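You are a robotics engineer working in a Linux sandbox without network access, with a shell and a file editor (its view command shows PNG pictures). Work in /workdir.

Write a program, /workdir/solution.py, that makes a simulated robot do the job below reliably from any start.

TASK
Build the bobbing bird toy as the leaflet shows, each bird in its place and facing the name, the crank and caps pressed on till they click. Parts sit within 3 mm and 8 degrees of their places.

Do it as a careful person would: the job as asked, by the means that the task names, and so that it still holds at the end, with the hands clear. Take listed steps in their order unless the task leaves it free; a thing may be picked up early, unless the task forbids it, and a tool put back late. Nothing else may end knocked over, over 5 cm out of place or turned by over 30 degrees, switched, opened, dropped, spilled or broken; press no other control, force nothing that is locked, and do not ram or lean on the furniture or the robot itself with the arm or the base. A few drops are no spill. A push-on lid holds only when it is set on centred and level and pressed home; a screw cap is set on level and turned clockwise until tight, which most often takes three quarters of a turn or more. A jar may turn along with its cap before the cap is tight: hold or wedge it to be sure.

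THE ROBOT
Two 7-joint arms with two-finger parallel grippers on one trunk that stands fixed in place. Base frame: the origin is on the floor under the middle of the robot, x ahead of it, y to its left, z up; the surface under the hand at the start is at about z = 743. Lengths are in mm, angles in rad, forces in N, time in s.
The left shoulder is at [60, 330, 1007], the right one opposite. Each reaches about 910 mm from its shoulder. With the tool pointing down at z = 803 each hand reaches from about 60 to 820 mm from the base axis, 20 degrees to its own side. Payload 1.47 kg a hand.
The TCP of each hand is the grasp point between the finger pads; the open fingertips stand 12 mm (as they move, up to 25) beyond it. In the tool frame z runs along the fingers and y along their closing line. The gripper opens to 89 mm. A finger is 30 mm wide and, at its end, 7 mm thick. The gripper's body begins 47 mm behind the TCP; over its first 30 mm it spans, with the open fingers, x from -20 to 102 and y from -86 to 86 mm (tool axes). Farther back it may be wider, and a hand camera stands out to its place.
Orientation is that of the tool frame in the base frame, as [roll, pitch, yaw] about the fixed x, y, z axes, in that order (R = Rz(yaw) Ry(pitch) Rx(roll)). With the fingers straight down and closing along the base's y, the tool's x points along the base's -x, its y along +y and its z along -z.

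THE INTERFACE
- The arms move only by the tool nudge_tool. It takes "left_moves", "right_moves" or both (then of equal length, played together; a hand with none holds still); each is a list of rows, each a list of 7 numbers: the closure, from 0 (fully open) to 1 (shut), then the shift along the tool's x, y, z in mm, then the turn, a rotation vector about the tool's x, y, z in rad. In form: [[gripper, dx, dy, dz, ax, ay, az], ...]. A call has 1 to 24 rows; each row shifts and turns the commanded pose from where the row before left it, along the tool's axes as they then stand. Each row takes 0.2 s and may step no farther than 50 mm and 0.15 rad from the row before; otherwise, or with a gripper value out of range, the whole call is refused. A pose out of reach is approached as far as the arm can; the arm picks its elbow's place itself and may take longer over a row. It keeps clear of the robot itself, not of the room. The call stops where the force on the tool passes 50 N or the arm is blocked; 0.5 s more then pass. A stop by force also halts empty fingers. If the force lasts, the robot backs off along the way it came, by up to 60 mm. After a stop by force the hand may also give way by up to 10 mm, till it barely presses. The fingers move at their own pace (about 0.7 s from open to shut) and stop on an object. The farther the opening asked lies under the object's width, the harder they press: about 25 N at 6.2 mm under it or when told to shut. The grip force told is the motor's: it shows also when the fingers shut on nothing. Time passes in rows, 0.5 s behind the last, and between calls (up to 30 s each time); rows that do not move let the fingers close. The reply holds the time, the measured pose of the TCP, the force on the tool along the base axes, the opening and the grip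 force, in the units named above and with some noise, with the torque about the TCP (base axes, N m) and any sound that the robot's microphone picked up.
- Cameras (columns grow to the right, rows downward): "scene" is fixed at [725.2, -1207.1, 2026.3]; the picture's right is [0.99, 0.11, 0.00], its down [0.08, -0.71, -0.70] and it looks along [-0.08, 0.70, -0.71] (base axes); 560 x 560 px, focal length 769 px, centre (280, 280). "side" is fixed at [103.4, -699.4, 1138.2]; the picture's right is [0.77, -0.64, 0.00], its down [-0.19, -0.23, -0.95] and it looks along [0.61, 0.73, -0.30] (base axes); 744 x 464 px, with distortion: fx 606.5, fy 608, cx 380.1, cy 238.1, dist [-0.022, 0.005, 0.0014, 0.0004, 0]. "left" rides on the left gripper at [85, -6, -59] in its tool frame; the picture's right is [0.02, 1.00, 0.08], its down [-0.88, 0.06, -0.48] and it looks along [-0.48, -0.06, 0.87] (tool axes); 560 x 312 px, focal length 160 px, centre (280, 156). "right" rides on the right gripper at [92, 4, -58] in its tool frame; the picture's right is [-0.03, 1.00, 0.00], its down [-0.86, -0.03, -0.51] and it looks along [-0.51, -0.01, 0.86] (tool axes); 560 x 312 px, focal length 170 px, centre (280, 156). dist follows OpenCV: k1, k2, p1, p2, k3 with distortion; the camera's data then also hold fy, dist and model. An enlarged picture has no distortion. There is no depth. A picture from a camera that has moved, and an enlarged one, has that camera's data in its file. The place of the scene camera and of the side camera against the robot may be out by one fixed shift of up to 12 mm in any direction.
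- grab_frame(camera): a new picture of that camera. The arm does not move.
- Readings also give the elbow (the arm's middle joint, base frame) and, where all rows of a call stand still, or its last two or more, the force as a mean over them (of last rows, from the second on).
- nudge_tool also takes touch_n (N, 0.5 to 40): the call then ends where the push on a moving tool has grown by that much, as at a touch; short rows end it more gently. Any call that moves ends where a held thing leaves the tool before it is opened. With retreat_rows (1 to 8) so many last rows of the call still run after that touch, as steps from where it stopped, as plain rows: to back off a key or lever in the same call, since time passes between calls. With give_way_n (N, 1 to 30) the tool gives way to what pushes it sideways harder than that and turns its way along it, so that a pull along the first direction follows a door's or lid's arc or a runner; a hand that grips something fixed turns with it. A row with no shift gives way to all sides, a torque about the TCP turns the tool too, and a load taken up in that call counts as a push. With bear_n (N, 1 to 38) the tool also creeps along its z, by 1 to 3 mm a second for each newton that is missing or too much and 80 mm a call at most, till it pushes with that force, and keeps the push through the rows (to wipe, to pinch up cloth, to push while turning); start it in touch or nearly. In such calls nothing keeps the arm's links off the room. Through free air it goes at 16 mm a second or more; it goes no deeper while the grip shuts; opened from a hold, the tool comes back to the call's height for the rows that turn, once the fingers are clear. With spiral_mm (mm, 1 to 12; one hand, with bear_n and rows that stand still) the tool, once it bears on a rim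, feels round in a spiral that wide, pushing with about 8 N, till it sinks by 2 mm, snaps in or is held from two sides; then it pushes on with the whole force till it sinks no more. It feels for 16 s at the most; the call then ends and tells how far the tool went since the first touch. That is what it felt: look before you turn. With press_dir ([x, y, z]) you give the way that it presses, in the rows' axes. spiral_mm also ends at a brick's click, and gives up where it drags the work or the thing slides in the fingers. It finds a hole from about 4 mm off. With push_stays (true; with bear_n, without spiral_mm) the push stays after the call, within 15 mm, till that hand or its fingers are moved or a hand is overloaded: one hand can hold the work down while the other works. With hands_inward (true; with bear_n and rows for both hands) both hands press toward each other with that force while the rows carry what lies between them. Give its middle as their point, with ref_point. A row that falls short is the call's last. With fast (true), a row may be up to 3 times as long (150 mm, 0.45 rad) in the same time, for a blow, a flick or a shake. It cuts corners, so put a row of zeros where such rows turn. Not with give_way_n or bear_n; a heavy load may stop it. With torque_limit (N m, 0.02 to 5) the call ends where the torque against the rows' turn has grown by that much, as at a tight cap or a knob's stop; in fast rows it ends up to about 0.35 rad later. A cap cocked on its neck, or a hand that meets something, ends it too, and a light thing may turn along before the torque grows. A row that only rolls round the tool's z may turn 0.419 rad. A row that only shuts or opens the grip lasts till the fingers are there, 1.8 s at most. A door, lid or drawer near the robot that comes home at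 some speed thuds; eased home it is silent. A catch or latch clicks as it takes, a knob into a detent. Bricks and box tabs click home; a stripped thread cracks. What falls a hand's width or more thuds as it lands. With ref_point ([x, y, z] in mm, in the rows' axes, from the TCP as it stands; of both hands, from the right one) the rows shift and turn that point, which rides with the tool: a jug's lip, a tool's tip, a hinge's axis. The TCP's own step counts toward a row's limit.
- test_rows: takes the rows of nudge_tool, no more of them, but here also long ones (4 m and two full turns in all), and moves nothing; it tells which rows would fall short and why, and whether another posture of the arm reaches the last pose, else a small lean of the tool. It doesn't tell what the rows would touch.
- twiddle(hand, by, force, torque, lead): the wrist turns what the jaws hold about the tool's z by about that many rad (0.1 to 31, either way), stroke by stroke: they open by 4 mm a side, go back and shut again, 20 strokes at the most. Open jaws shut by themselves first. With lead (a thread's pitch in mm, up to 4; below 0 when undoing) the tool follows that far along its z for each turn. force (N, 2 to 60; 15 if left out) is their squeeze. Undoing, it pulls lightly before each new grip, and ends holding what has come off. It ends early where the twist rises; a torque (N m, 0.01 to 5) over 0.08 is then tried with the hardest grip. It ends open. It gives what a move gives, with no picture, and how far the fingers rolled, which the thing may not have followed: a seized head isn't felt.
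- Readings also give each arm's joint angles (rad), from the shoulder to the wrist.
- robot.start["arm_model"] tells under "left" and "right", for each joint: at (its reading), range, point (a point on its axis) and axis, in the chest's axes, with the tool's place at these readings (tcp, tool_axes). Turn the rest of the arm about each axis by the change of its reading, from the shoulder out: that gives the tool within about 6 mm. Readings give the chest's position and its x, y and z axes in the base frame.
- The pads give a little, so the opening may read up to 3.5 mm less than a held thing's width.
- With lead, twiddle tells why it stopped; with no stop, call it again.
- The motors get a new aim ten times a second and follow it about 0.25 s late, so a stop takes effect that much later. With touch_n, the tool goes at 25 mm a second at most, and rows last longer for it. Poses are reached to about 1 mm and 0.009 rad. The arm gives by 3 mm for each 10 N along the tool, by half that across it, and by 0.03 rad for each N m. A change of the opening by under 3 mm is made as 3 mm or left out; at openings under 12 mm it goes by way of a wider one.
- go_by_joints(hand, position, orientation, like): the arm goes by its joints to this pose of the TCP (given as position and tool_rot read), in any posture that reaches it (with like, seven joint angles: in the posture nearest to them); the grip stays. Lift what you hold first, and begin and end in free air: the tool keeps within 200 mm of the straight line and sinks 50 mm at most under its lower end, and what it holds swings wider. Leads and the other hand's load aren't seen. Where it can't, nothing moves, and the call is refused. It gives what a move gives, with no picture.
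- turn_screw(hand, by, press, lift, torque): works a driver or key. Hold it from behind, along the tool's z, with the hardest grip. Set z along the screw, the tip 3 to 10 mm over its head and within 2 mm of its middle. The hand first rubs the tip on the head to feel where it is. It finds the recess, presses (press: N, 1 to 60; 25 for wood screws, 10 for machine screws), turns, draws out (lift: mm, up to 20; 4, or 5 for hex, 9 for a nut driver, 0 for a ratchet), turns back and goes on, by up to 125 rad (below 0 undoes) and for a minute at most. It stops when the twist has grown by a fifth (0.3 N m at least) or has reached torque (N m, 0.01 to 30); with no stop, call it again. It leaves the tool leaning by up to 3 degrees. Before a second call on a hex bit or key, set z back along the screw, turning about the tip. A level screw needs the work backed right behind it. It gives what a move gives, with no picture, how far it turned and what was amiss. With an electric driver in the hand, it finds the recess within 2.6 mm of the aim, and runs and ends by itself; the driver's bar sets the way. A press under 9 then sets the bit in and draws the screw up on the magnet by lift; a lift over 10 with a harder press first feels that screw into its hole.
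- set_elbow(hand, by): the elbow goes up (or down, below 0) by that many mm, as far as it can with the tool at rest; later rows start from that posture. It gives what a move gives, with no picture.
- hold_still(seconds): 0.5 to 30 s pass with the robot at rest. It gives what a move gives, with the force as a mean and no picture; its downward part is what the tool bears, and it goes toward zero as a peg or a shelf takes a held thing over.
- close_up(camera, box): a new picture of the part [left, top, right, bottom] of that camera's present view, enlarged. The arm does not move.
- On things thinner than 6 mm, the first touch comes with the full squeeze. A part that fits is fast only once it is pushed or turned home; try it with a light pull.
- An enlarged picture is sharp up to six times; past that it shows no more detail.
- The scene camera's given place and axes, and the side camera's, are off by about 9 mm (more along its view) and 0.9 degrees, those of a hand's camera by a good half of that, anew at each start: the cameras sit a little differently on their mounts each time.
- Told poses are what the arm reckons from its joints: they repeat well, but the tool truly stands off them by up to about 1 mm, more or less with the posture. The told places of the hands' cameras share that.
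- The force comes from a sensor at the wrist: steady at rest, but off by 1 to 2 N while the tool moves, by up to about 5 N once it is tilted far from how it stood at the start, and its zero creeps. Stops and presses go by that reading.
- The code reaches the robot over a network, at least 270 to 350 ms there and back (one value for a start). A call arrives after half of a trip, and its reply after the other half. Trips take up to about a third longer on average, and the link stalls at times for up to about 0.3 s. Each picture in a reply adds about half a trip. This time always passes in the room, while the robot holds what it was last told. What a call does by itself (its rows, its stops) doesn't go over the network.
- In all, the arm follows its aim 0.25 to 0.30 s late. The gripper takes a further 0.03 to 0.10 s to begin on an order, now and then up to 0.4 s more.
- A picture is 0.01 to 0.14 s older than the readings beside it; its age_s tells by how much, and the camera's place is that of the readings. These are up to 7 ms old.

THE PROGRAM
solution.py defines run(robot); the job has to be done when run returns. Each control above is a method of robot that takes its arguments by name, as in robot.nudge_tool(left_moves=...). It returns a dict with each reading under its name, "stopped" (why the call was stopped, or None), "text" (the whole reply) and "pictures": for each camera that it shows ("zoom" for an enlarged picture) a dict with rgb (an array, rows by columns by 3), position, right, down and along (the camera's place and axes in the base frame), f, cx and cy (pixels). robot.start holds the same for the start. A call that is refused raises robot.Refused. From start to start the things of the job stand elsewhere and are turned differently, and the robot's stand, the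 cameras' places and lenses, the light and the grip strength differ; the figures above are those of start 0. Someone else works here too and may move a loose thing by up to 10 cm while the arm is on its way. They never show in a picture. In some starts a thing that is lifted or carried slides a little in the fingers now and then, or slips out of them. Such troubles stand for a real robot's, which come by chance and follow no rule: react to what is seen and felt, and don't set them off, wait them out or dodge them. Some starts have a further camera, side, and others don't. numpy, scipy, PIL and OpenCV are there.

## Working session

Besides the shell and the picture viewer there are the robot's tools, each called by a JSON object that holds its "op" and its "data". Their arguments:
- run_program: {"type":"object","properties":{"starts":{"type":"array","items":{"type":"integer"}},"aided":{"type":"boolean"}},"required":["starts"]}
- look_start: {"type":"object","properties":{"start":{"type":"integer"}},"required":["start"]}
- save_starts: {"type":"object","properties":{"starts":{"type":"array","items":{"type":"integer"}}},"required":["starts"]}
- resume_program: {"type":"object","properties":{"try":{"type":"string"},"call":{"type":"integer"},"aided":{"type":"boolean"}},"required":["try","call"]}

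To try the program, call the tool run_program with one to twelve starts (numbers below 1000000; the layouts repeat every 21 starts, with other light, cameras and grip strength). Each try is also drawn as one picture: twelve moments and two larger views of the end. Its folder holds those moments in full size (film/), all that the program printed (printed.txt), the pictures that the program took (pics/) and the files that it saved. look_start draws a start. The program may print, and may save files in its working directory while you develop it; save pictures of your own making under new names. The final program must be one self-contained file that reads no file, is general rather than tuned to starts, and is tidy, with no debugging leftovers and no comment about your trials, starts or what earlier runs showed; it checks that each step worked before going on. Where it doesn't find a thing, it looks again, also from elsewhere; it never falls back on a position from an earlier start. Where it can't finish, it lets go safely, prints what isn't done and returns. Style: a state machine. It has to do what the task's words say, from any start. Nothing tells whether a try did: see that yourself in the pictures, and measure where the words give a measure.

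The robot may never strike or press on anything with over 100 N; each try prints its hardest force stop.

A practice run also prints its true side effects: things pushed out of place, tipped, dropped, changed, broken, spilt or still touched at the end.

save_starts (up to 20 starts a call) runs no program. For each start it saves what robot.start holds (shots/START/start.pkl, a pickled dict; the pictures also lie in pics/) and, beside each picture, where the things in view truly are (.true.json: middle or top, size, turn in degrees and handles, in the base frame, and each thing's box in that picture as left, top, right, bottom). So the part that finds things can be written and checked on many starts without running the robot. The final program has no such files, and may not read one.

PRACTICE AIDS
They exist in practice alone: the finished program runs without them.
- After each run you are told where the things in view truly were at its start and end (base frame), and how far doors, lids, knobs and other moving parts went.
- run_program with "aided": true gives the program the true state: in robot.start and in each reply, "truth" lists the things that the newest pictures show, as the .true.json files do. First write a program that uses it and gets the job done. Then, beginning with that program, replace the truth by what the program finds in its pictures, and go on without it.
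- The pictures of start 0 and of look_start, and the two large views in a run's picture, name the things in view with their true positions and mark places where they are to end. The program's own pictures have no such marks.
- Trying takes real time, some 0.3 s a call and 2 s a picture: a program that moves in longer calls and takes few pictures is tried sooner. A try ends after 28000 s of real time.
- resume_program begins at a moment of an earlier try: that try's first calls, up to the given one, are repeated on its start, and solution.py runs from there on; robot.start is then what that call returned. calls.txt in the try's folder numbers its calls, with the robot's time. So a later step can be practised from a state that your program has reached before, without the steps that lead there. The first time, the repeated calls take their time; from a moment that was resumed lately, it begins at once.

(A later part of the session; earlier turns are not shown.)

View /workdir/v/a.png

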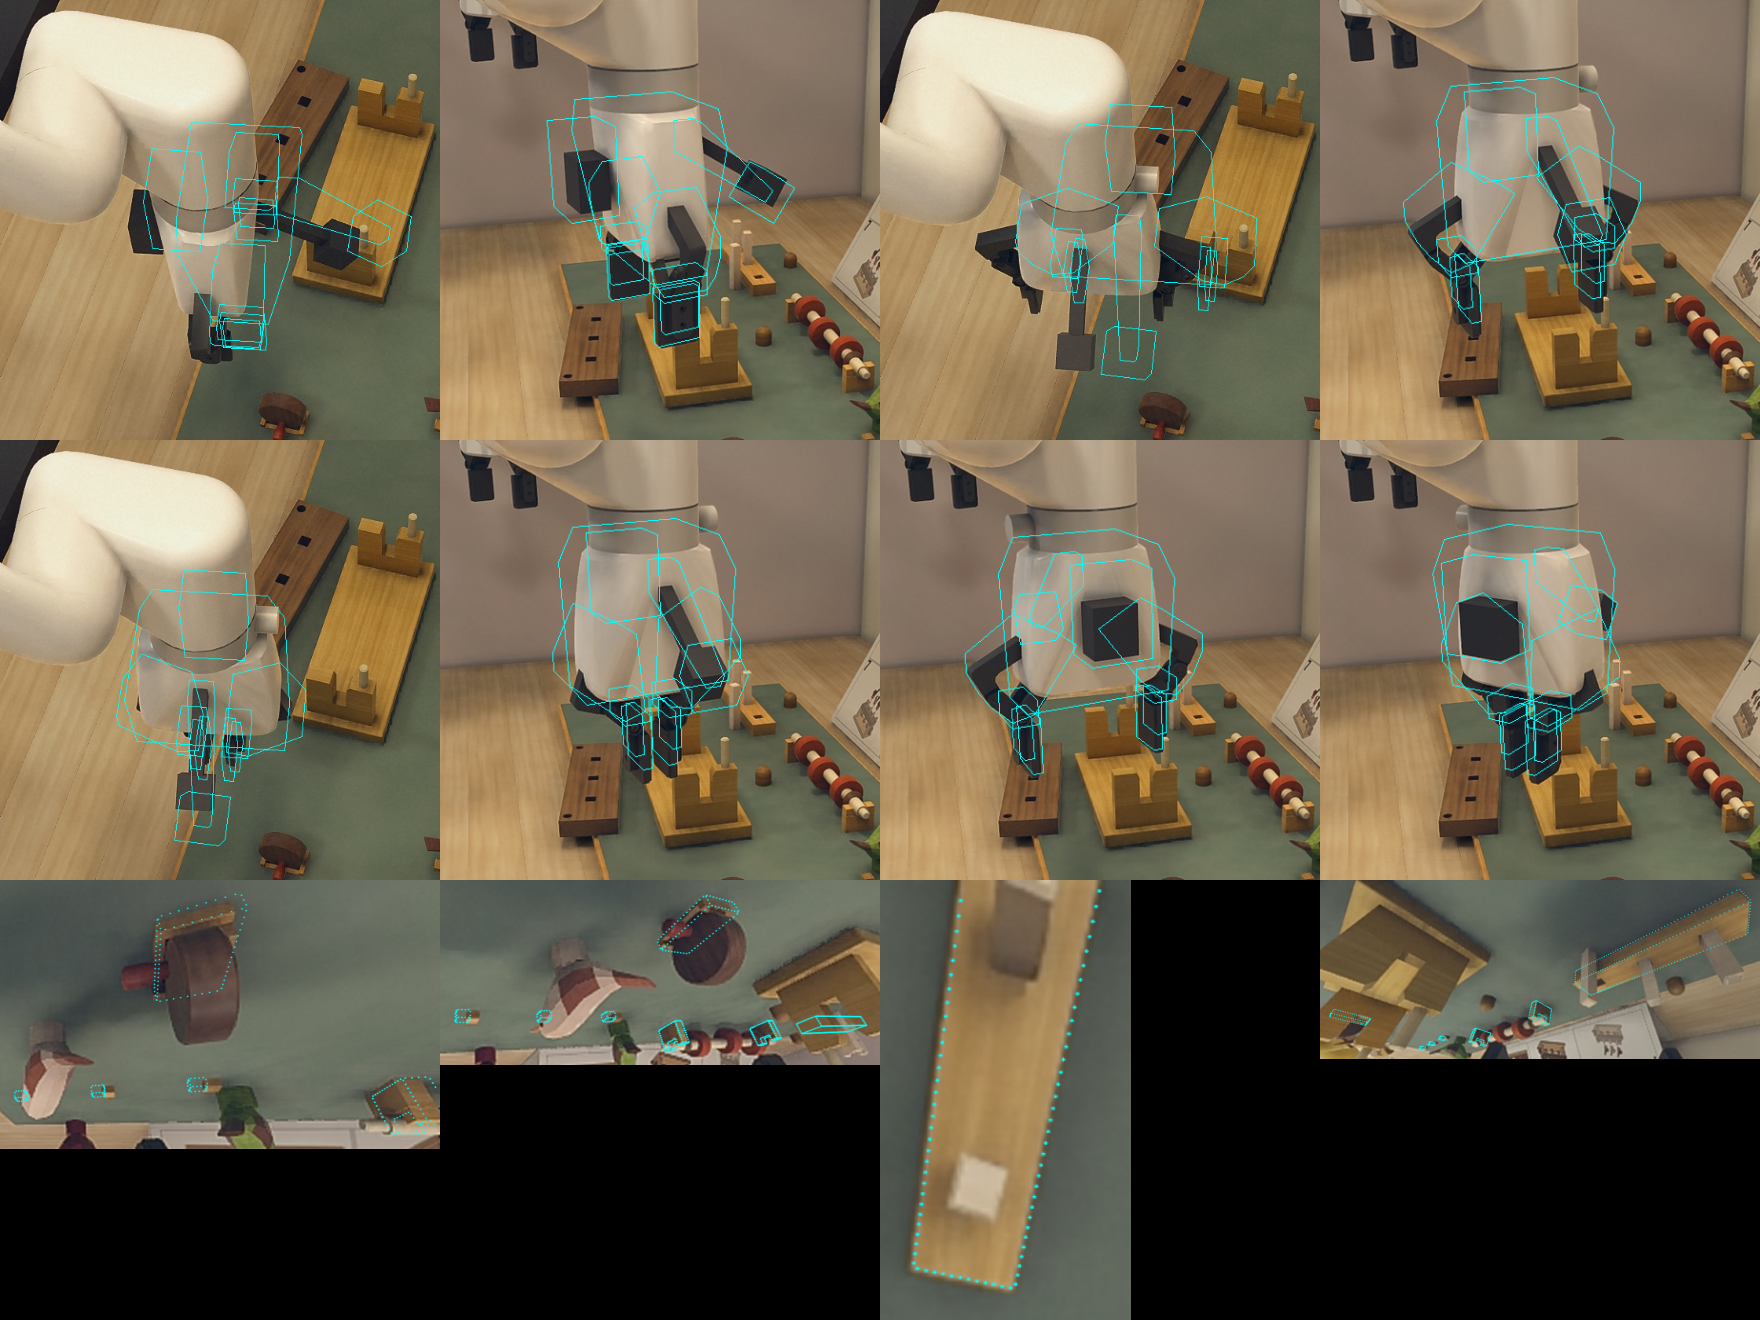

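```bash
cd /workdir && ls -la . src dev runs v 2>/dev/null | head -100 && cat src/a_geom.py src/b_shape.py
```

```text
.:
total 48
drwxr-xr-x  9 agent agent 4096 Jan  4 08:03 .
drwxr-xr-x 22 root  root  4096 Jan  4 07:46 ..
drwxr-xr-x  2 agent agent 4096 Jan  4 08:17 dev
drwxr-xr-x  2 agent agent 4096 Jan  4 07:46 pics
drwxr-xr-x  6 agent agent 4096 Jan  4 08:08 runs
drwxr-xr-x 42 agent agent 4096 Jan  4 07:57 shots
-rw-r--r--  1 agent agent 9791 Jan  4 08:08 solution.py
drwxr-xr-x  2 agent agent 4096 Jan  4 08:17 src
drwxr-xr-x  3 agent agent 4096 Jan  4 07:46 start0
drwxr-xr-x  2 agent agent 4096 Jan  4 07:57 v

dev:
total 60
drwxr-xr-x 2 agent agent 4096 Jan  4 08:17 .
drwxr-xr-x 9 agent agent 4096 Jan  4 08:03 ..
-rw-r--r-- 1 agent agent 3295 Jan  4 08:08 arm0.py
-rw-r--r-- 1 agent agent 3427 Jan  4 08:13 ba.py
-rw-r--r-- 1 agent agent 4663 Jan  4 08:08 collect.py
-rw-r--r-- 1 agent agent 3076 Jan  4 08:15 m_bird.py
-rw-r--r-- 1 agent agent 2458 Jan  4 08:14 m_frame.py
-rw-r--r-- 1 agent agent 1385 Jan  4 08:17 m_hand.py
-rw-r--r-- 1 agent agent 3317 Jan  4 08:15 m_rest.py
-rw-r--r-- 1 agent agent  860 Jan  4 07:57 mont.py
-rw-r--r-- 1 agent agent 1703 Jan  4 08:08 ortho.py
-rw-r--r-- 1 agent agent 4538 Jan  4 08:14 shapefit.py
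-rw-r--r-- 1 agent agent 1052 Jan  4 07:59 truth.py

runs:
total 24
drwxr-xr-x 6 agent agent 4096 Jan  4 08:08 .
drwxr-xr-x 9 agent agent 4096 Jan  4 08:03 ..
drwxr-xr-x 4 agent agent 4096 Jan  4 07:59 003_start3
drwxr-xr-x 4 agent agent 4096 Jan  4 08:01 004_start3
drwxr-xr-x 4 agent agent 4096 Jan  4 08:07 005_start21
drwxr-xr-x 4 agent agent 4096 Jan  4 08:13 006_start4

src:
total 40
drwxr-xr-x 2 agent agent 4096 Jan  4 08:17 .
drwxr-xr-x 9 agent agent 4096 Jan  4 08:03 ..
-rw-r--r-- 1 agent agent 1833 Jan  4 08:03 a_geom.py
-rw-r--r-- 1 agent agent 6797 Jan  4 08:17 b_shape.py
-rw-r--r-- 1 agent agent 5303 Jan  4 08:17 c_parts.py
-rw-r--r-- 1 agent agent 7258 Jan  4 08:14 d_vision.py
-rw-r--r-- 1 agent agent 3952 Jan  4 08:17 e_arm.py

v:
total 3572
drwxr-xr-x 2 agent agent    4096 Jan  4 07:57 .
drwxr-xr-x 9 agent agent    4096 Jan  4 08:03 ..
-rw-r--r-- 1 agent agent 2557815 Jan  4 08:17 a.png
-rw-r--r-- 1 agent agent 1087057 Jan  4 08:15 b.png
import itertools

import cv2
import numpy as np
from scipy import ndimage
from scipy.optimize import least_squares
from scipy.spatial import ConvexHull, cKDTree
from scipy.spatial.transform import Rotation

# --------------------------------------------------------------------------- geometry

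X, Y, Z = np.eye(3)


def unit(v):
    v = np.asarray(v, float)
    return v / np.maximum(np.linalg.norm(v, axis=-1, keepdims=True), 1e-12)


def norm(v):
    return np.linalg.norm(v, axis=-1)


def dot(a, b):
    return np.sum(a * b, axis=-1)


def shift(x=0.0, y=0.0, z=0.0):
    T = np.eye(4)
    T[:3, 3] = x, y, z
    return T


def turn(rotvec, about=(0, 0, 0)):
    """The rigid motion that turns by a rotation vector about a point."""
    T = np.eye(4)
    T[:3, :3] = cv2.Rodrigues(np.asarray(rotvec, float))[0]
    T[:3, 3] = about - T[:3, :3] @ about
    return T


def frames(origin, x_axis, z_axis):
    """Poses (one or many) from their origin and their x and z axes."""
    origin, x_axis, z_axis = np.broadcast_arrays(origin, x_axis, z_axis)
    T = np.zeros(origin.shape[:-1] + (4, 4))
    T[..., :3, :] = np.stack([x_axis, np.cross(z_axis, x_axis), z_axis, origin], -1)
    T[..., 3, 3] = 1
    return T


def inv(T):
    return np.linalg.inv(T)


def apply(T, points):
    return np.asarray(points, float) @ T[:3, :3].T + T[:3, 3]


def rotvec(T):
    return Rotation.from_matrix(T[..., :3, :3]).as_rotvec()


def angle_between(a, b):
    return np.arccos(np.clip(dot(unit(a), unit(b)), -1, 1))


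def wrap(angle):
    return (angle + np.pi) % (2 * np.pi) - np.pi


def swing(a, b):
    """The rotation vector of the shortest turn from direction a to direction b."""
    axis = np.cross(a, b)
    if norm(axis) < 1e-9:
        axis = np.cross(a, X if abs(a[0]) < 0.9 else Y)
    return unit(axis) * angle_between(a, b)


# --------------------------------------------------------------------------- shapes


class Solid:
    """A convex piece of a part: the hull of some corners, in one paint."""

    def __init__(self, corners, paint=None):
        self.corners = np.asarray(corners, float)
        self.paint = paint
        self.hull = ConvexHull(self.corners)
        self.planes = np.unique(self.hull.equations.round(4), axis=0)
        self.centre = (self.corners.min(0) + self.corners.max(0)) / 2
        self.radius = norm(self.corners - self.centre).max()

    def moved(self, T):
        return Solid(apply(T, self.corners), self.paint)

    def distance(self, points):
        """How far points lie outside the solid, at least; below 0 inside."""
        return (points @ self.planes[:, :3].T + self.planes[:, 3]).max(-1)

    def hides(self, points, eye, margin):
        """Whether the solid, grown by a margin, lies between each point and the eye."""
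        rays = points - eye
        hidden = np.zeros(len(points), bool)
        near = norm(np.cross(unit(rays), self.centre - eye)) < self.radius + 2 * abs(margin)
        slope = rays[near] @ self.planes[:, :3].T + 1e-12
        cut = (margin - self.planes[:, :3] @ eye - self.planes[:, 3]) / slope
        enter = np.where(slope < 0, cut, 0).max(1, initial=0)
        leave = np.where(slope > 0, cut, 1).min(1, initial=1)
        hidden[near] = enter < leave
        return hidden

    def edge_samples(self, step):
        """Rows of point, direction, the normals of both faces and the length stood for."""
        rows, hull = [], self.hull
        for face, neighbours in enumerate(hull.neighbors):
            for corner, other in enumerate(neighbours):
                first, second = hull.equations[face, :3], hull.equations[other, :3]
                if other > face and first @ second < 0.9999:
                    a, b = self.corners[np.delete(hull.simplices[face], corner)]
                    rows += line_samples(a, b, first, second, step)
        return rows

    def skin_samples(self, step):
        """Points spread over the faces, with the faces' normals."""
        triangles = self.corners[self.hull.simplices]
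        areas = norm(np.cross(triangles[:, 1] - triangles[:, 0], triangles[:, 2] - triangles[:, 0])) / 2
        count = int(areas.sum() / step ** 2) + 1
        k = np.arange(count) + 0.5
        face = np.searchsorted(np.cumsum(areas), k * areas.sum() / count)
        u, v = np.sqrt(k * 0.7548777 % 1), k * 0.5698403 % 1
        points = np.einsum("nk,nkd->nd", np.c_[1 - u, u * (1 - v), u * v], triangles[face])
        return points, self.hull.equations[face, :3]


def line_samples(a, b, first, second, step):
    length = np.linalg.norm(b - a)
    count = max(int(round(length / step)), 1)
    return [[*(a + (b - a) * (k + 0.5) / count), *((b - a) / length), *first, *second, length / count]
            for k in range(count)]


def box(xs, ys, zs, paint=None):
    return Solid(list(itertools.product(xs, ys, zs)), paint)


def ring(radius, z, x=0.0, y=0.0, sides=32):
    angles = (np.arange(sides) + 0.5) * 2 * np.pi / sides
    return np.c_[x + radius * np.cos(angles), y + radius * np.sin(angles), np.full(sides, z)]


def lathe(profile, paint, x=0.0, y=0.0, sides=32):
    """A turned piece round an upright axis, from pairs of radius and height."""
    return Solid(np.vstack([ring(radius, z, x, y, sides) for radius, z in profile]), paint)


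class Bulk:
    """The room that some solids take up."""

    def __init__(self, solids):
        self.solids = solids

    def distance(self, points, but=None):
        distances = [solid.distance(points) for solid in self.solids if solid is not but]
        return np.min(distances + [np.full(points.shape[:-1], 1e3)], axis=0)

    def hides(self, points, eye, margin):
        return np.any([solid.hides(points, eye, margin) for solid in self.solids], axis=0)


class Shape(Bulk):
    """A form to be seen: convex solids, and the rims of holes as (corners, normal of the face)."""

    def __init__(self, solids, rims=(), step=2.0, scale=1.0):
        solids = [Solid(solid.corners * scale, solid.paint) for solid in solids]
        rims = [(loop * scale, normal) for loop, normal in rims]
        super().__init__(solids)
        self.sketches = {}
        corners = np.vstack([solid.corners for solid in solids])
        self.corners = corners[ConvexHull(corners).vertices]
        self.centre = (corners.min(0) + corners.max(0)) / 2
        self.radius = norm(corners - self.centre).max()
        edges, skin, normals, paints = [], [], [], []
        for solid in solids:
            edges.append(self.open_edges(solid, step))
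            points, facing = solid.skin_samples(1.5 * step)
            outside = self.distance(points, solid) > 0.1
            skin.append(points[outside])
            normals.append(facing[outside])
            paints += [solid.paint] * outside.sum()
        for loop, normal in rims:
            for a, b in zip(loop, np.roll(loop, 1, 0)):
                edges.append(line_samples(a, b, normal, np.zeros(3), step))
        edges = np.vstack(edges)
        self.points, self.tangents, self.first, self.second = np.split(edges[:, :12], 4, axis=1)
        self.lengths = edges[:, 12]
        self.skin, self.normals, self.paints = np.vstack(skin), np.vstack(normals), np.array(paints)

    def open_edges(self, solid, step):
        """A solid's edges that are not buried; where it joins another, that one's face carries on."""
        rows = np.array(solid.edge_samples(step))
        rows = rows[self.distance(rows[:, :3], solid) > -0.1]
        points, faces = rows[:, :3], (rows[:, 6:9].copy(), rows[:, 9:12].copy())
        for column, (joint, face) in ((6, faces), (9, faces[::-1])):
            cosine = dot(face, joint)[:, None]
            within = points - 0.4 * unit(face - joint * cosine) + 0.05 * joint
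            beyond = points + 0.4 * unit(joint - face * cosine)
            for other in self.solids:
                if other is not solid:
                    buried = other.distance(within) < 0
                    nearest = (beyond[buried] @ other.planes[:, :3].T + other.planes[:, 3]).argmax(1)
                    rows[buried, column:column + 3] = other.planes[nearest, :3]
        return rows

    def seen_edges(self, eye):
        """The edge samples that show from an eye (in the part's axes), and their weights."""
        first, second = dot(self.first, eye - self.points) > 0, dot(self.second, eye - self.points) > 0
        outline = first != second
        crease = first & second & (dot(self.first, self.second) < 0.6)
        index = np.flatnonzero(outline | crease)
        index = index[~self.hides(self.points[index], eye, -0.15)]
        return index, np.where(outline[index], 1.0, 0.4)
```

```bash
cd /workdir && cat src/c_parts.py src/d_vision.py src/e_arm.py
```

```text
# --------------------------------------------------------------------------- the kit
# Sizes in mm; the whole kit may be some percent larger or smaller, which is measured.
# Toy axes: x along the frame toward the crank, y from the name toward the pins, z up.

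BOARD_HALF, BOARD_THICKNESS = np.array([157.0, 353.5]), 11.5
POST_INNER, POST_OUTER, POST_HALF, POST_TOP = 76.14, 89.88, 29.28, 69.8
PIN_X, PIN_Y, PIN_TOP = 82.95, 19.5, 98.3
SHAFT_RADIUS, SHAFT_Z, SHOULDER, STUB_END = 5.75, 44.05, 94.64, 103.44
CAM_PITCH, CAM_RADIUS, CAM_THROW = 48.82, 15.31, 2.92
CAM_PHASES = np.radians([90, 210, 330])
DECK_HALF, DECK_HEIGHT = np.array([92.5, 27.1]), 17.2
CRANK_RADIUS, CRANK_THICKNESS = 19.44, 12.68
CAP_RADIUS, CAP_HEIGHT = 8.62, 19.35
ROD_HALF, ROD_LENGTH = 4.89, 58.4
BIRD_HALF, SOCKET_DEPTH = 11.6, 12.0


def frame_shape(scale):
    plate = [(1.4, 1.4, 1.45), (0, 1.4, 2.85), (1.4, 0, 2.85), (0, 1.4, 14.2), (1.4, 0, 14.2), (1.4, 1.4, 15.6)]
    solids = [Solid([(a * (97.36 - dx), b * (41.26 - dy), z)
                     for a in (-1, 1) for b in (-1, 1) for dx, dy, z in plate], "wood")]
    prong = [(POST_HALF, 15.6), (POST_HALF, POST_TOP), (8.64, POST_TOP), (6.31, 64.4), (6.31, 15.6)]
    for end in (-1, 1):
        xs = (end * POST_INNER, end * POST_OUTER)
        solids.append(box(xs, (-8, 8), (15.6, SHAFT_Z - SHAFT_RADIUS), "wood"))
        solids += [Solid([(x, side * y, z) for x in xs for y, z in prong], "wood") for side in (-1, 1)]
        solids.append(lathe([(3.9, POST_TOP), (3.9, PIN_TOP - 1.3), (2.6, PIN_TOP)], "pale", end * PIN_X, PIN_Y, 20))
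    return Shape(solids, (), 3.0, scale)


def shaft_shape(scale):
    """Along z, the stub for the crank at its upper end."""
    solids = [lathe([(4.75, -95.64), (SHAFT_RADIUS, -SHOULDER), (SHAFT_RADIUS, SHOULDER)], "pale", sides=20),
              lathe([(3.68, SHOULDER), (3.68, STUB_END - 1), (2.68, STUB_END)], "pale", sides=16)]
    solids += [lathe([(9.4, end * 69.81), (9.4, end * 74.27)], "dark", sides=24) for end in (-1, 1)]
    for z, phase in zip((-CAM_PITCH, 0, CAM_PITCH), CAM_PHASES):
        solids.append(lathe([(CAM_RADIUS, z - 6.65), (CAM_RADIUS, z + 6.65)], "red",
                            CAM_THROW * np.cos(phase), CAM_THROW * np.sin(phase)))
    return Shape(solids, (), 2.5, scale)


def deck_shape(scale):
    rims = []
    for z, normal in ((0, -Z), (DECK_HEIGHT, Z)):
        rims += [(ring(5.26 * 2 ** 0.5, z, x, 0, 4), normal) for x in (-CAM_PITCH, 0, CAM_PITCH)]
        rims += [(ring(4.22, z, x, PIN_Y, 20), normal) for x in (-PIN_X, PIN_X)]
    return Shape([box(*np.outer(DECK_HALF, (-1, 1)), (0, DECK_HEIGHT), "dark")], rims, 2.0, scale)


def crank_shape(scale):
    """The hole faces -z; the knob stands toward -y."""
    radius, thick = CRANK_RADIUS, CRANK_THICKNESS
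    solids = [lathe([(radius - 1, 0), (radius, 1), (radius, thick - 1), (radius - 1, thick)], "dark", sides=48),
              lathe([(2.9, thick), (3.1, 16.5)], "red", 0, -12.6, 16),
              lathe([(3.1, 16.5), (4.77, 19.8), (4.77, 26.9), (3.6, 28.1)], "red", 0, -12.6, 20)]
    return Shape(solids, [(ring(4.3, 0, sides=16), -Z)], 1.5, scale)


def cap_shape(scale):
    profile = [(CAP_RADIUS, 0), (CAP_RADIUS, 11.24), (7.44, 15), (4.66, 17.8), (2, CAP_HEIGHT)]
    return Shape([lathe(profile, "brown")], [(ring(4.3, 0, sides=16), -Z)], 1.0, scale)


def rod_shape(scale):
    wide, narrow = ROD_HALF * 2 ** 0.5, (ROD_HALF - 1.16) * 2 ** 0.5
    profile = [(narrow, 0), (wide, 1.17), (wide, ROD_LENGTH - 1.17), (narrow, ROD_LENGTH)]
    return Shape([lathe(profile, "pale", sides=4)], (), 1.2, scale)


def bird_shape(scale, paint):
    """The beak points along -y. Sections are given as place, height, half width and half height."""
    def loft(sections, colour):
        angles = np.arange(12) * np.pi / 6
        rings = [np.c_[a * np.cos(angles), np.full(12, y), z + b * np.sin(angles)] for y, z, a, b in sections]
        return [Solid(np.vstack(pair), colour) for pair in zip(rings, rings[1:])]

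    beak = [(-34.1, 38.75, 0.4, 0.4), (-25.3, 38.75, 1.85, 1.95)]
    body = [(-25.3, 39.0, 2.3, 2.8), (-24.0, 38.65, 5.54, 6.27), (-18.7, 39.0, 8.12, 8.3), (-11.8, 35.6, 10.4, 12.8),
            (-4.0, 28.4, 11.7, 16.7), (5.9, 25.3, 11.4, 14.4), (15.4, 26.3, 8.44, 9.87), (23.3, 30.3, 5.27, 4.28)]
    tail = [body[-1], (38.75, 40.1, 6.5, 1.74)]
    socket = lathe([(10.2, 0), (10.2, 14.2), (8.5, 16)], paint, sides=24)
    return Shape(loft(beak, "wood") + loft(body, paint) + loft(tail, "brown") + [socket], (), 1.5, scale)


def mat_shape(scale):
    corners = np.array([(-1, -1, 0), (1, -1, 0), (1, 1, 0), (-1, 1, 0)]) * [*(BOARD_HALF - 2.5), 0]
    return Shape([Solid(np.vstack([corners, (0, 0, -1)]), "mat")], (), 8.0, scale)


def fixtures_shape(scale):
    """What is built onto the board (x away from the robot): rod block, shaft rests, crank tray, pegs."""
    solids = [box((58, 87), (172, 314), (0, 15.6), "wood"), box((-89, -50), (-214, -192), (0, 7), "wood")]
    for y in (-84.5, 85.5):
        solids += [box(xs, (y - 4.8, y + 4.8), (0, top), "wood")
                   for xs, top in (((73.7, 102.8), 17.5), ((73.7, 81.2), 25), ((95.3, 102.8), 25))]
    solids += [box((52, 61), (y - 4.5, y + 4.5), (0, 6), "wood") for y in (-187, -249, -311)]
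    return Shape(solids, (), 2.5, scale)


# --------------------------------------------------------------------------- pictures


def camera_pose(data):
    """The camera's pose as a picture's data tell it."""
    along = unit(data["along"])
    return frames(data["position"], unit(np.cross(data["down"], along)), along)


class Picture:
    """One picture, with its camera's pose and the bodies that may hide something in it."""

    def __init__(self, data, pose, screens=()):
        self.pose, self.screens = pose, list(screens)
        self.f, self.centre = data["f"], np.array([data["cx"], data["cy"]]) - 0.5
        self.rgb = np.asarray(data["rgb"], np.float32) / 255
        self.size = np.array(self.rgb.shape[1::-1])
        self.lab = cv2.GaussianBlur(cv2.cvtColor(self.rgb, cv2.COLOR_RGB2Lab), (0, 0), 0.7)
        self.lab *= np.float32([1, 1.5, 1.5])

    @property
    def eye(self):
        return self.pose[:3, 3]

    def project(self, points):
        local = (points - self.eye) @ self.pose[:3, :3]
        return self.centre + self.f * local[..., :2] / np.maximum(local[..., 2:], 1e-3)

    def rays(self, pixels):
        flat = (np.asarray(pixels, float) - self.centre) / self.f
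        return flat @ self.pose[:3, :2].T + self.pose[:3, 2]

    def at_height(self, pixels, z):
        rays = self.rays(pixels)
        return self.eye + rays * ((z - self.eye[2]) / np.minimum(rays[..., 2:], -1e-3))

    def holds(self, pixels, border=2):
        return np.all((pixels >= border) & (pixels <= self.size - 1 - border), axis=-1)

    def pixels_per_mm(self, point):
        return self.f / max((point - self.eye) @ self.pose[:3, 2], 1.0)

    def shows(self, points, screens=(), margin=0.5):
        """Whether points lie in the picture and nothing known stands before them."""
        seen = self.holds(self.project(points))
        for shape, pose in self.screens + list(screens):
            back = inv(pose)
            seen[seen] = ~shape.hides(apply(back, points[seen]), apply(back, self.eye), margin)
        return seen


def sample(image, pixels):
    """An image's values between its pixels, for an array of pixels of any form."""
    flat = pixels.reshape(-1, 2).astype(np.float32)
    padded = np.zeros((len(flat) // 1024 + 1, 1024, 2), np.float32)
    padded.reshape(-1, 2)[:len(flat)] = flat
    values = cv2.remap(image, padded, None, cv2.INTER_LINEAR, borderMode=cv2.BORDER_REPLICATE)
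    return values.reshape((-1,) + image.shape[2:])[:len(flat)].reshape(pixels.shape[:-1] + image.shape[2:])


class Outline:
    """The edges of a posed shape that a picture should show, and the picture's edges near them."""

    PEAKS = 3

    def __init__(self, picture, shape, pose, screens=()):
        index, weights = shape.seen_edges(apply(inv(pose), picture.eye))
        world = apply(pose, shape.points[index])
        seen = picture.shows(world, screens)
        self.picture, self.index, world = picture, index[seen], world[seen]
        self.points = shape.points[self.index]
        self.pixels = picture.project(world)
        along = picture.project(world + 0.1 * shape.tangents[self.index] @ pose[:3, :3].T) - self.pixels
        self.along = unit(along)
        self.across = self.along[:, ::-1] * [1, -1]
        self.weights = weights[seen] * shape.lengths[self.index] * norm(along) * 10

    def find_edges(self, reach):
        """Notes the clearest edges of the same direction within reach (pixels) of each sample."""
        steps = np.arange(-int(reach) - 2, int(reach) + 3)
        grid = (self.pixels[:, None, None] + self.across[:, None, None] * steps[:, None]
                + self.along[:, None, None] * np.array([-1.5, 0, 1.5])[:, None, None])
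        colours = sample(self.picture.lab, grid)
        profile = colours.mean(1)
        slope = norm(profile[:, 2:] - profile[:, :-2]) / 2
        askew = norm(colours[:, 2, 2:-2] - colours[:, 0, 2:-2]) / 3
        before, here, after = slope[:, :-2], slope[:, 1:-1], slope[:, 2:]
        peak = (here > before) & (here >= after) & (askew < 0.6 * here)
        offsets = steps[2:-2] + 0.5 * (before - after) / np.minimum(before - 2 * here + after, -1e-6)
        strength = np.where(peak, np.maximum(here - 0.7, 0) / (here + 1.5), 0)
        best = np.argsort(-strength, axis=1)[:, :self.PEAKS]
        self.strength = np.take_along_axis(strength, best, 1)
        self.offsets = np.where(self.strength > 0, np.take_along_axis(offsets, best, 1), 0)
        return self

    def moved_by(self, pose):
        """How far (pixels) each sample moves across its edge when the shape takes this pose."""
        return dot(self.picture.project(apply(pose, self.points)) - self.pixels, self.across)

    def misses(self, moved, spread):
        """The distance from each moved sample to its likeliest edge, and how likely that edge is."""
        gaps = self.offsets - moved[..., None]
        belief = self.strength / (1 + (gaps / spread) ** 2) ** 2
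        best = belief.argmax(-1)[..., None]
        return np.take_along_axis(gaps, best, -1)[..., 0], np.take_along_axis(belief, best, -1)[..., 0]


def fit_edges(pictures, shape, place, doubts, reaches, screens=(), slack=0.3):
    """Finds the values x for which the shape, posed by place(x, picture), lies on the pictures' edges.

    doubts tell how far each value may stray from 0, reaches (mm) how far edges are sought round by
    round, and slack (mm) how far a camera may stand off its place. Returns x, and for each picture
    the share of the outline that was found.
    """
    n = len(doubts)
    doubts = np.r_[doubts, np.full(3 * len(pictures), slack)]
    x = np.zeros(len(doubts))

    def posed(values, k):
        return shift(*values[n + 3 * k:n + 3 * k + 3]) @ place(values[:n], pictures[k])

    for reach in reaches:
        views = []
        for k, picture in enumerate(pictures):
            pose = posed(x, k)
            zoom = picture.pixels_per_mm(apply(pose, shape.centre))
            outline = Outline(picture, shape, pose, screens).find_edges(max(reach * zoom, 2.5))
            slopes = np.zeros((len(outline.points), len(x)))
            for j in [*range(n), *range(n + 3 * k, n + 3 * k + 3)]:
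                slopes[:, j] = outline.moved_by(posed(x + 1e-4 * np.eye(len(x))[j], k)) / 1e-4
            views.append((outline, slopes, max(reach * zoom / 2, 0.8)))
        step = np.zeros(len(x))
        for _ in range(6):
            matrix, pull = np.diag(doubts ** -2.0), -x / doubts ** 2
            for outline, slopes, spread in views:
                moved = slopes @ step
                gaps, belief = outline.misses(moved, spread)
                weights = 0.3 * belief * outline.weights / spread ** 2
                matrix += slopes.T @ (slopes * weights[:, None])
                pull += slopes.T @ (weights * (gaps + moved))
            step = np.linalg.solve(matrix, pull)
        x += step
    found = [np.sum(outline.weights * np.minimum(outline.misses(slopes @ step, 2 * spread)[1] / 0.4, 1))
             / max(outline.weights.sum(), 20) for outline, slopes, spread in views]
    return x[:n], np.array(found)


def nudged(pose, x, about):
    """A pose shifted by x[:3] and turned by x[3:6] about a point given in its own axes."""
    return shift(*x[:3]) @ turn(x[3:6], apply(pose, about)) @ pose


# --------------------------------------------------------------------------- arms

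UPPER_ARM, UPPER_BEND, FOREARM, FOREARM_BEND = 297.7, 0.1773, 351.2, 0.2225
WRIST_OFFSET, TOOL_LENGTH, WIDEST_GAP = 76.0, 247.0, 88.9


def solve_joints(shoulder, tool):
    """Joint angles (elbow up, signs of the right arm) for tool poses, and how awkward each is.

    The strain is 0 well inside the arm's range and above 1 where the pose should not be asked for.
    """
    axis, x_axis = tool[..., :3, 2], tool[..., :3, 0]
    flange = tool[..., :3, 3] - TOOL_LENGTH * axis - shoulder
    hinge = unit(np.cross(Z, flange))
    for _ in range(8):
        out = unit(np.cross(axis, hinge))
        wrist = flange - WRIST_OFFSET * out
        span = np.clip(norm(wrist), 100, UPPER_ARM + FOREARM - 0.1)
        slope = angle_between(Z, wrist)
        lean = slope - np.arccos((UPPER_ARM ** 2 + span ** 2 - FOREARM ** 2) / (2 * UPPER_ARM * span)) - UPPER_BEND
        dip = slope + np.arccos((FOREARM ** 2 + span ** 2 - UPPER_ARM ** 2) / (2 * FOREARM * span)) + FOREARM_BEND
        ahead = unit(wrist * [1, 1, 0])
        side = np.cross(Z, ahead)
        forearm = np.sin(dip)[..., None] * ahead + np.cos(dip)[..., None] * Z
        bend = np.cross(forearm, axis)
        sign = np.where(dot(bend, side) < 0, -1, 1)
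        hinge, last_hinge = unit(bend) * sign[..., None], hinge
    swivel = np.arctan2(dot(np.cross(side, hinge), forearm), dot(side, hinge))
    nod = sign * angle_between(forearm, axis)
    roll = np.arctan2(dot(np.cross(out, x_axis), axis), dot(out, x_axis))
    joints = np.stack([np.arctan2(ahead[..., 1], ahead[..., 0]), lean, 0 * lean, dip - lean, swivel, nod, roll], -1)
    strain = np.max([0 * lean, (norm(wrist) - 590) / 48, (300 - norm(wrist[..., :2])) / 100, (0.6 - abs(nod)) / 0.35,
                     (abs(swivel) - 1.1) / 0.35, (abs(roll) - 2.7) / 0.32, (-nod - 1.2) / 0.3,
                     norm(hinge - last_hinge) / 0.01], axis=0)
    return joints, strain


def arm_places(shoulder, joints):
    """The tool's pose at some joint angles, and balls (middle, radius) that enclose the arm."""
    upper = shift(*shoulder) @ turn(Z * joints[0]) @ turn(Y * joints[1]) @ turn(Z * joints[2]) @ shift(52.5, 0, 293)
    fore = upper @ turn(Y * joints[3]) @ shift(-77.5, 0, 342.5) @ turn(Z * joints[4])
    tool = fore @ turn(Y * joints[5]) @ shift(-WRIST_OFFSET, 0, TOOL_LENGTH) @ turn(Z * (joints[6] + np.pi))
    balls = [(*upper[:3, 3], 100), (*fore[:3, 3], 75)]
    balls += [(*apply(fore, (0, 0, -back)), 70) for back in (70, 140, 210, 280)]
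    balls += [(*apply(tool, (0, 0, -back)), 55) for back in (165, 210, 255)]
    return tool, np.array(balls)


def fingertip(gap):
    """How far the fingertips stand beyond the TCP at an opening."""
    return np.sqrt(55.0 ** 2 - (gap / 2 - 9) ** 2) - 29.9


def hand_bulk(gap, mount):
    """The gripper at an opening, with its camera, in the tool's axes."""
    tip, half, solids = fingertip(gap), gap / 2, []
    for side in (-1, 1):
        for width, ys, zs in ((16, (0, 7), (-42, 0)), (13, (5, 12), (-42, -11)), (16, (1, 20), (-56, -38))):
            solids.append(box((-width, width), side * (half + np.array(ys)), tip + np.array(zs)))
        links = [(half + 4, tip - 46), (half + 20, tip - 42), (half + 34, tip - 56), (64 + half / 2, -50 - half / 4),
                 (64 + half / 2, -64 - half / 4), (50, -100), (15, -80)]
        solids.append(Solid([(x, side * y, z) for x in (-16, 16) for y, z in links]))
    solids.append(Solid([(a * x, b * y, z) for a in (-1, 1) for b in (-1, 1)
                         for x, y, z in ((20, 55, -36), (38, 52, -125), (38, 40, -150))]))
    solids.append(box((-64, -30), (-22, 22), (-140, -78)))
    camera = box((-15, 15), (-15, 15), (-28, 4)).moved(mount)
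    root = box((25, 40), (-8, 8), (-135, -112))
    solids += [camera, Solid(np.vstack([root.corners, (camera.corners + 2 * camera.centre) / 3]))]
    return Bulk(solids)
```

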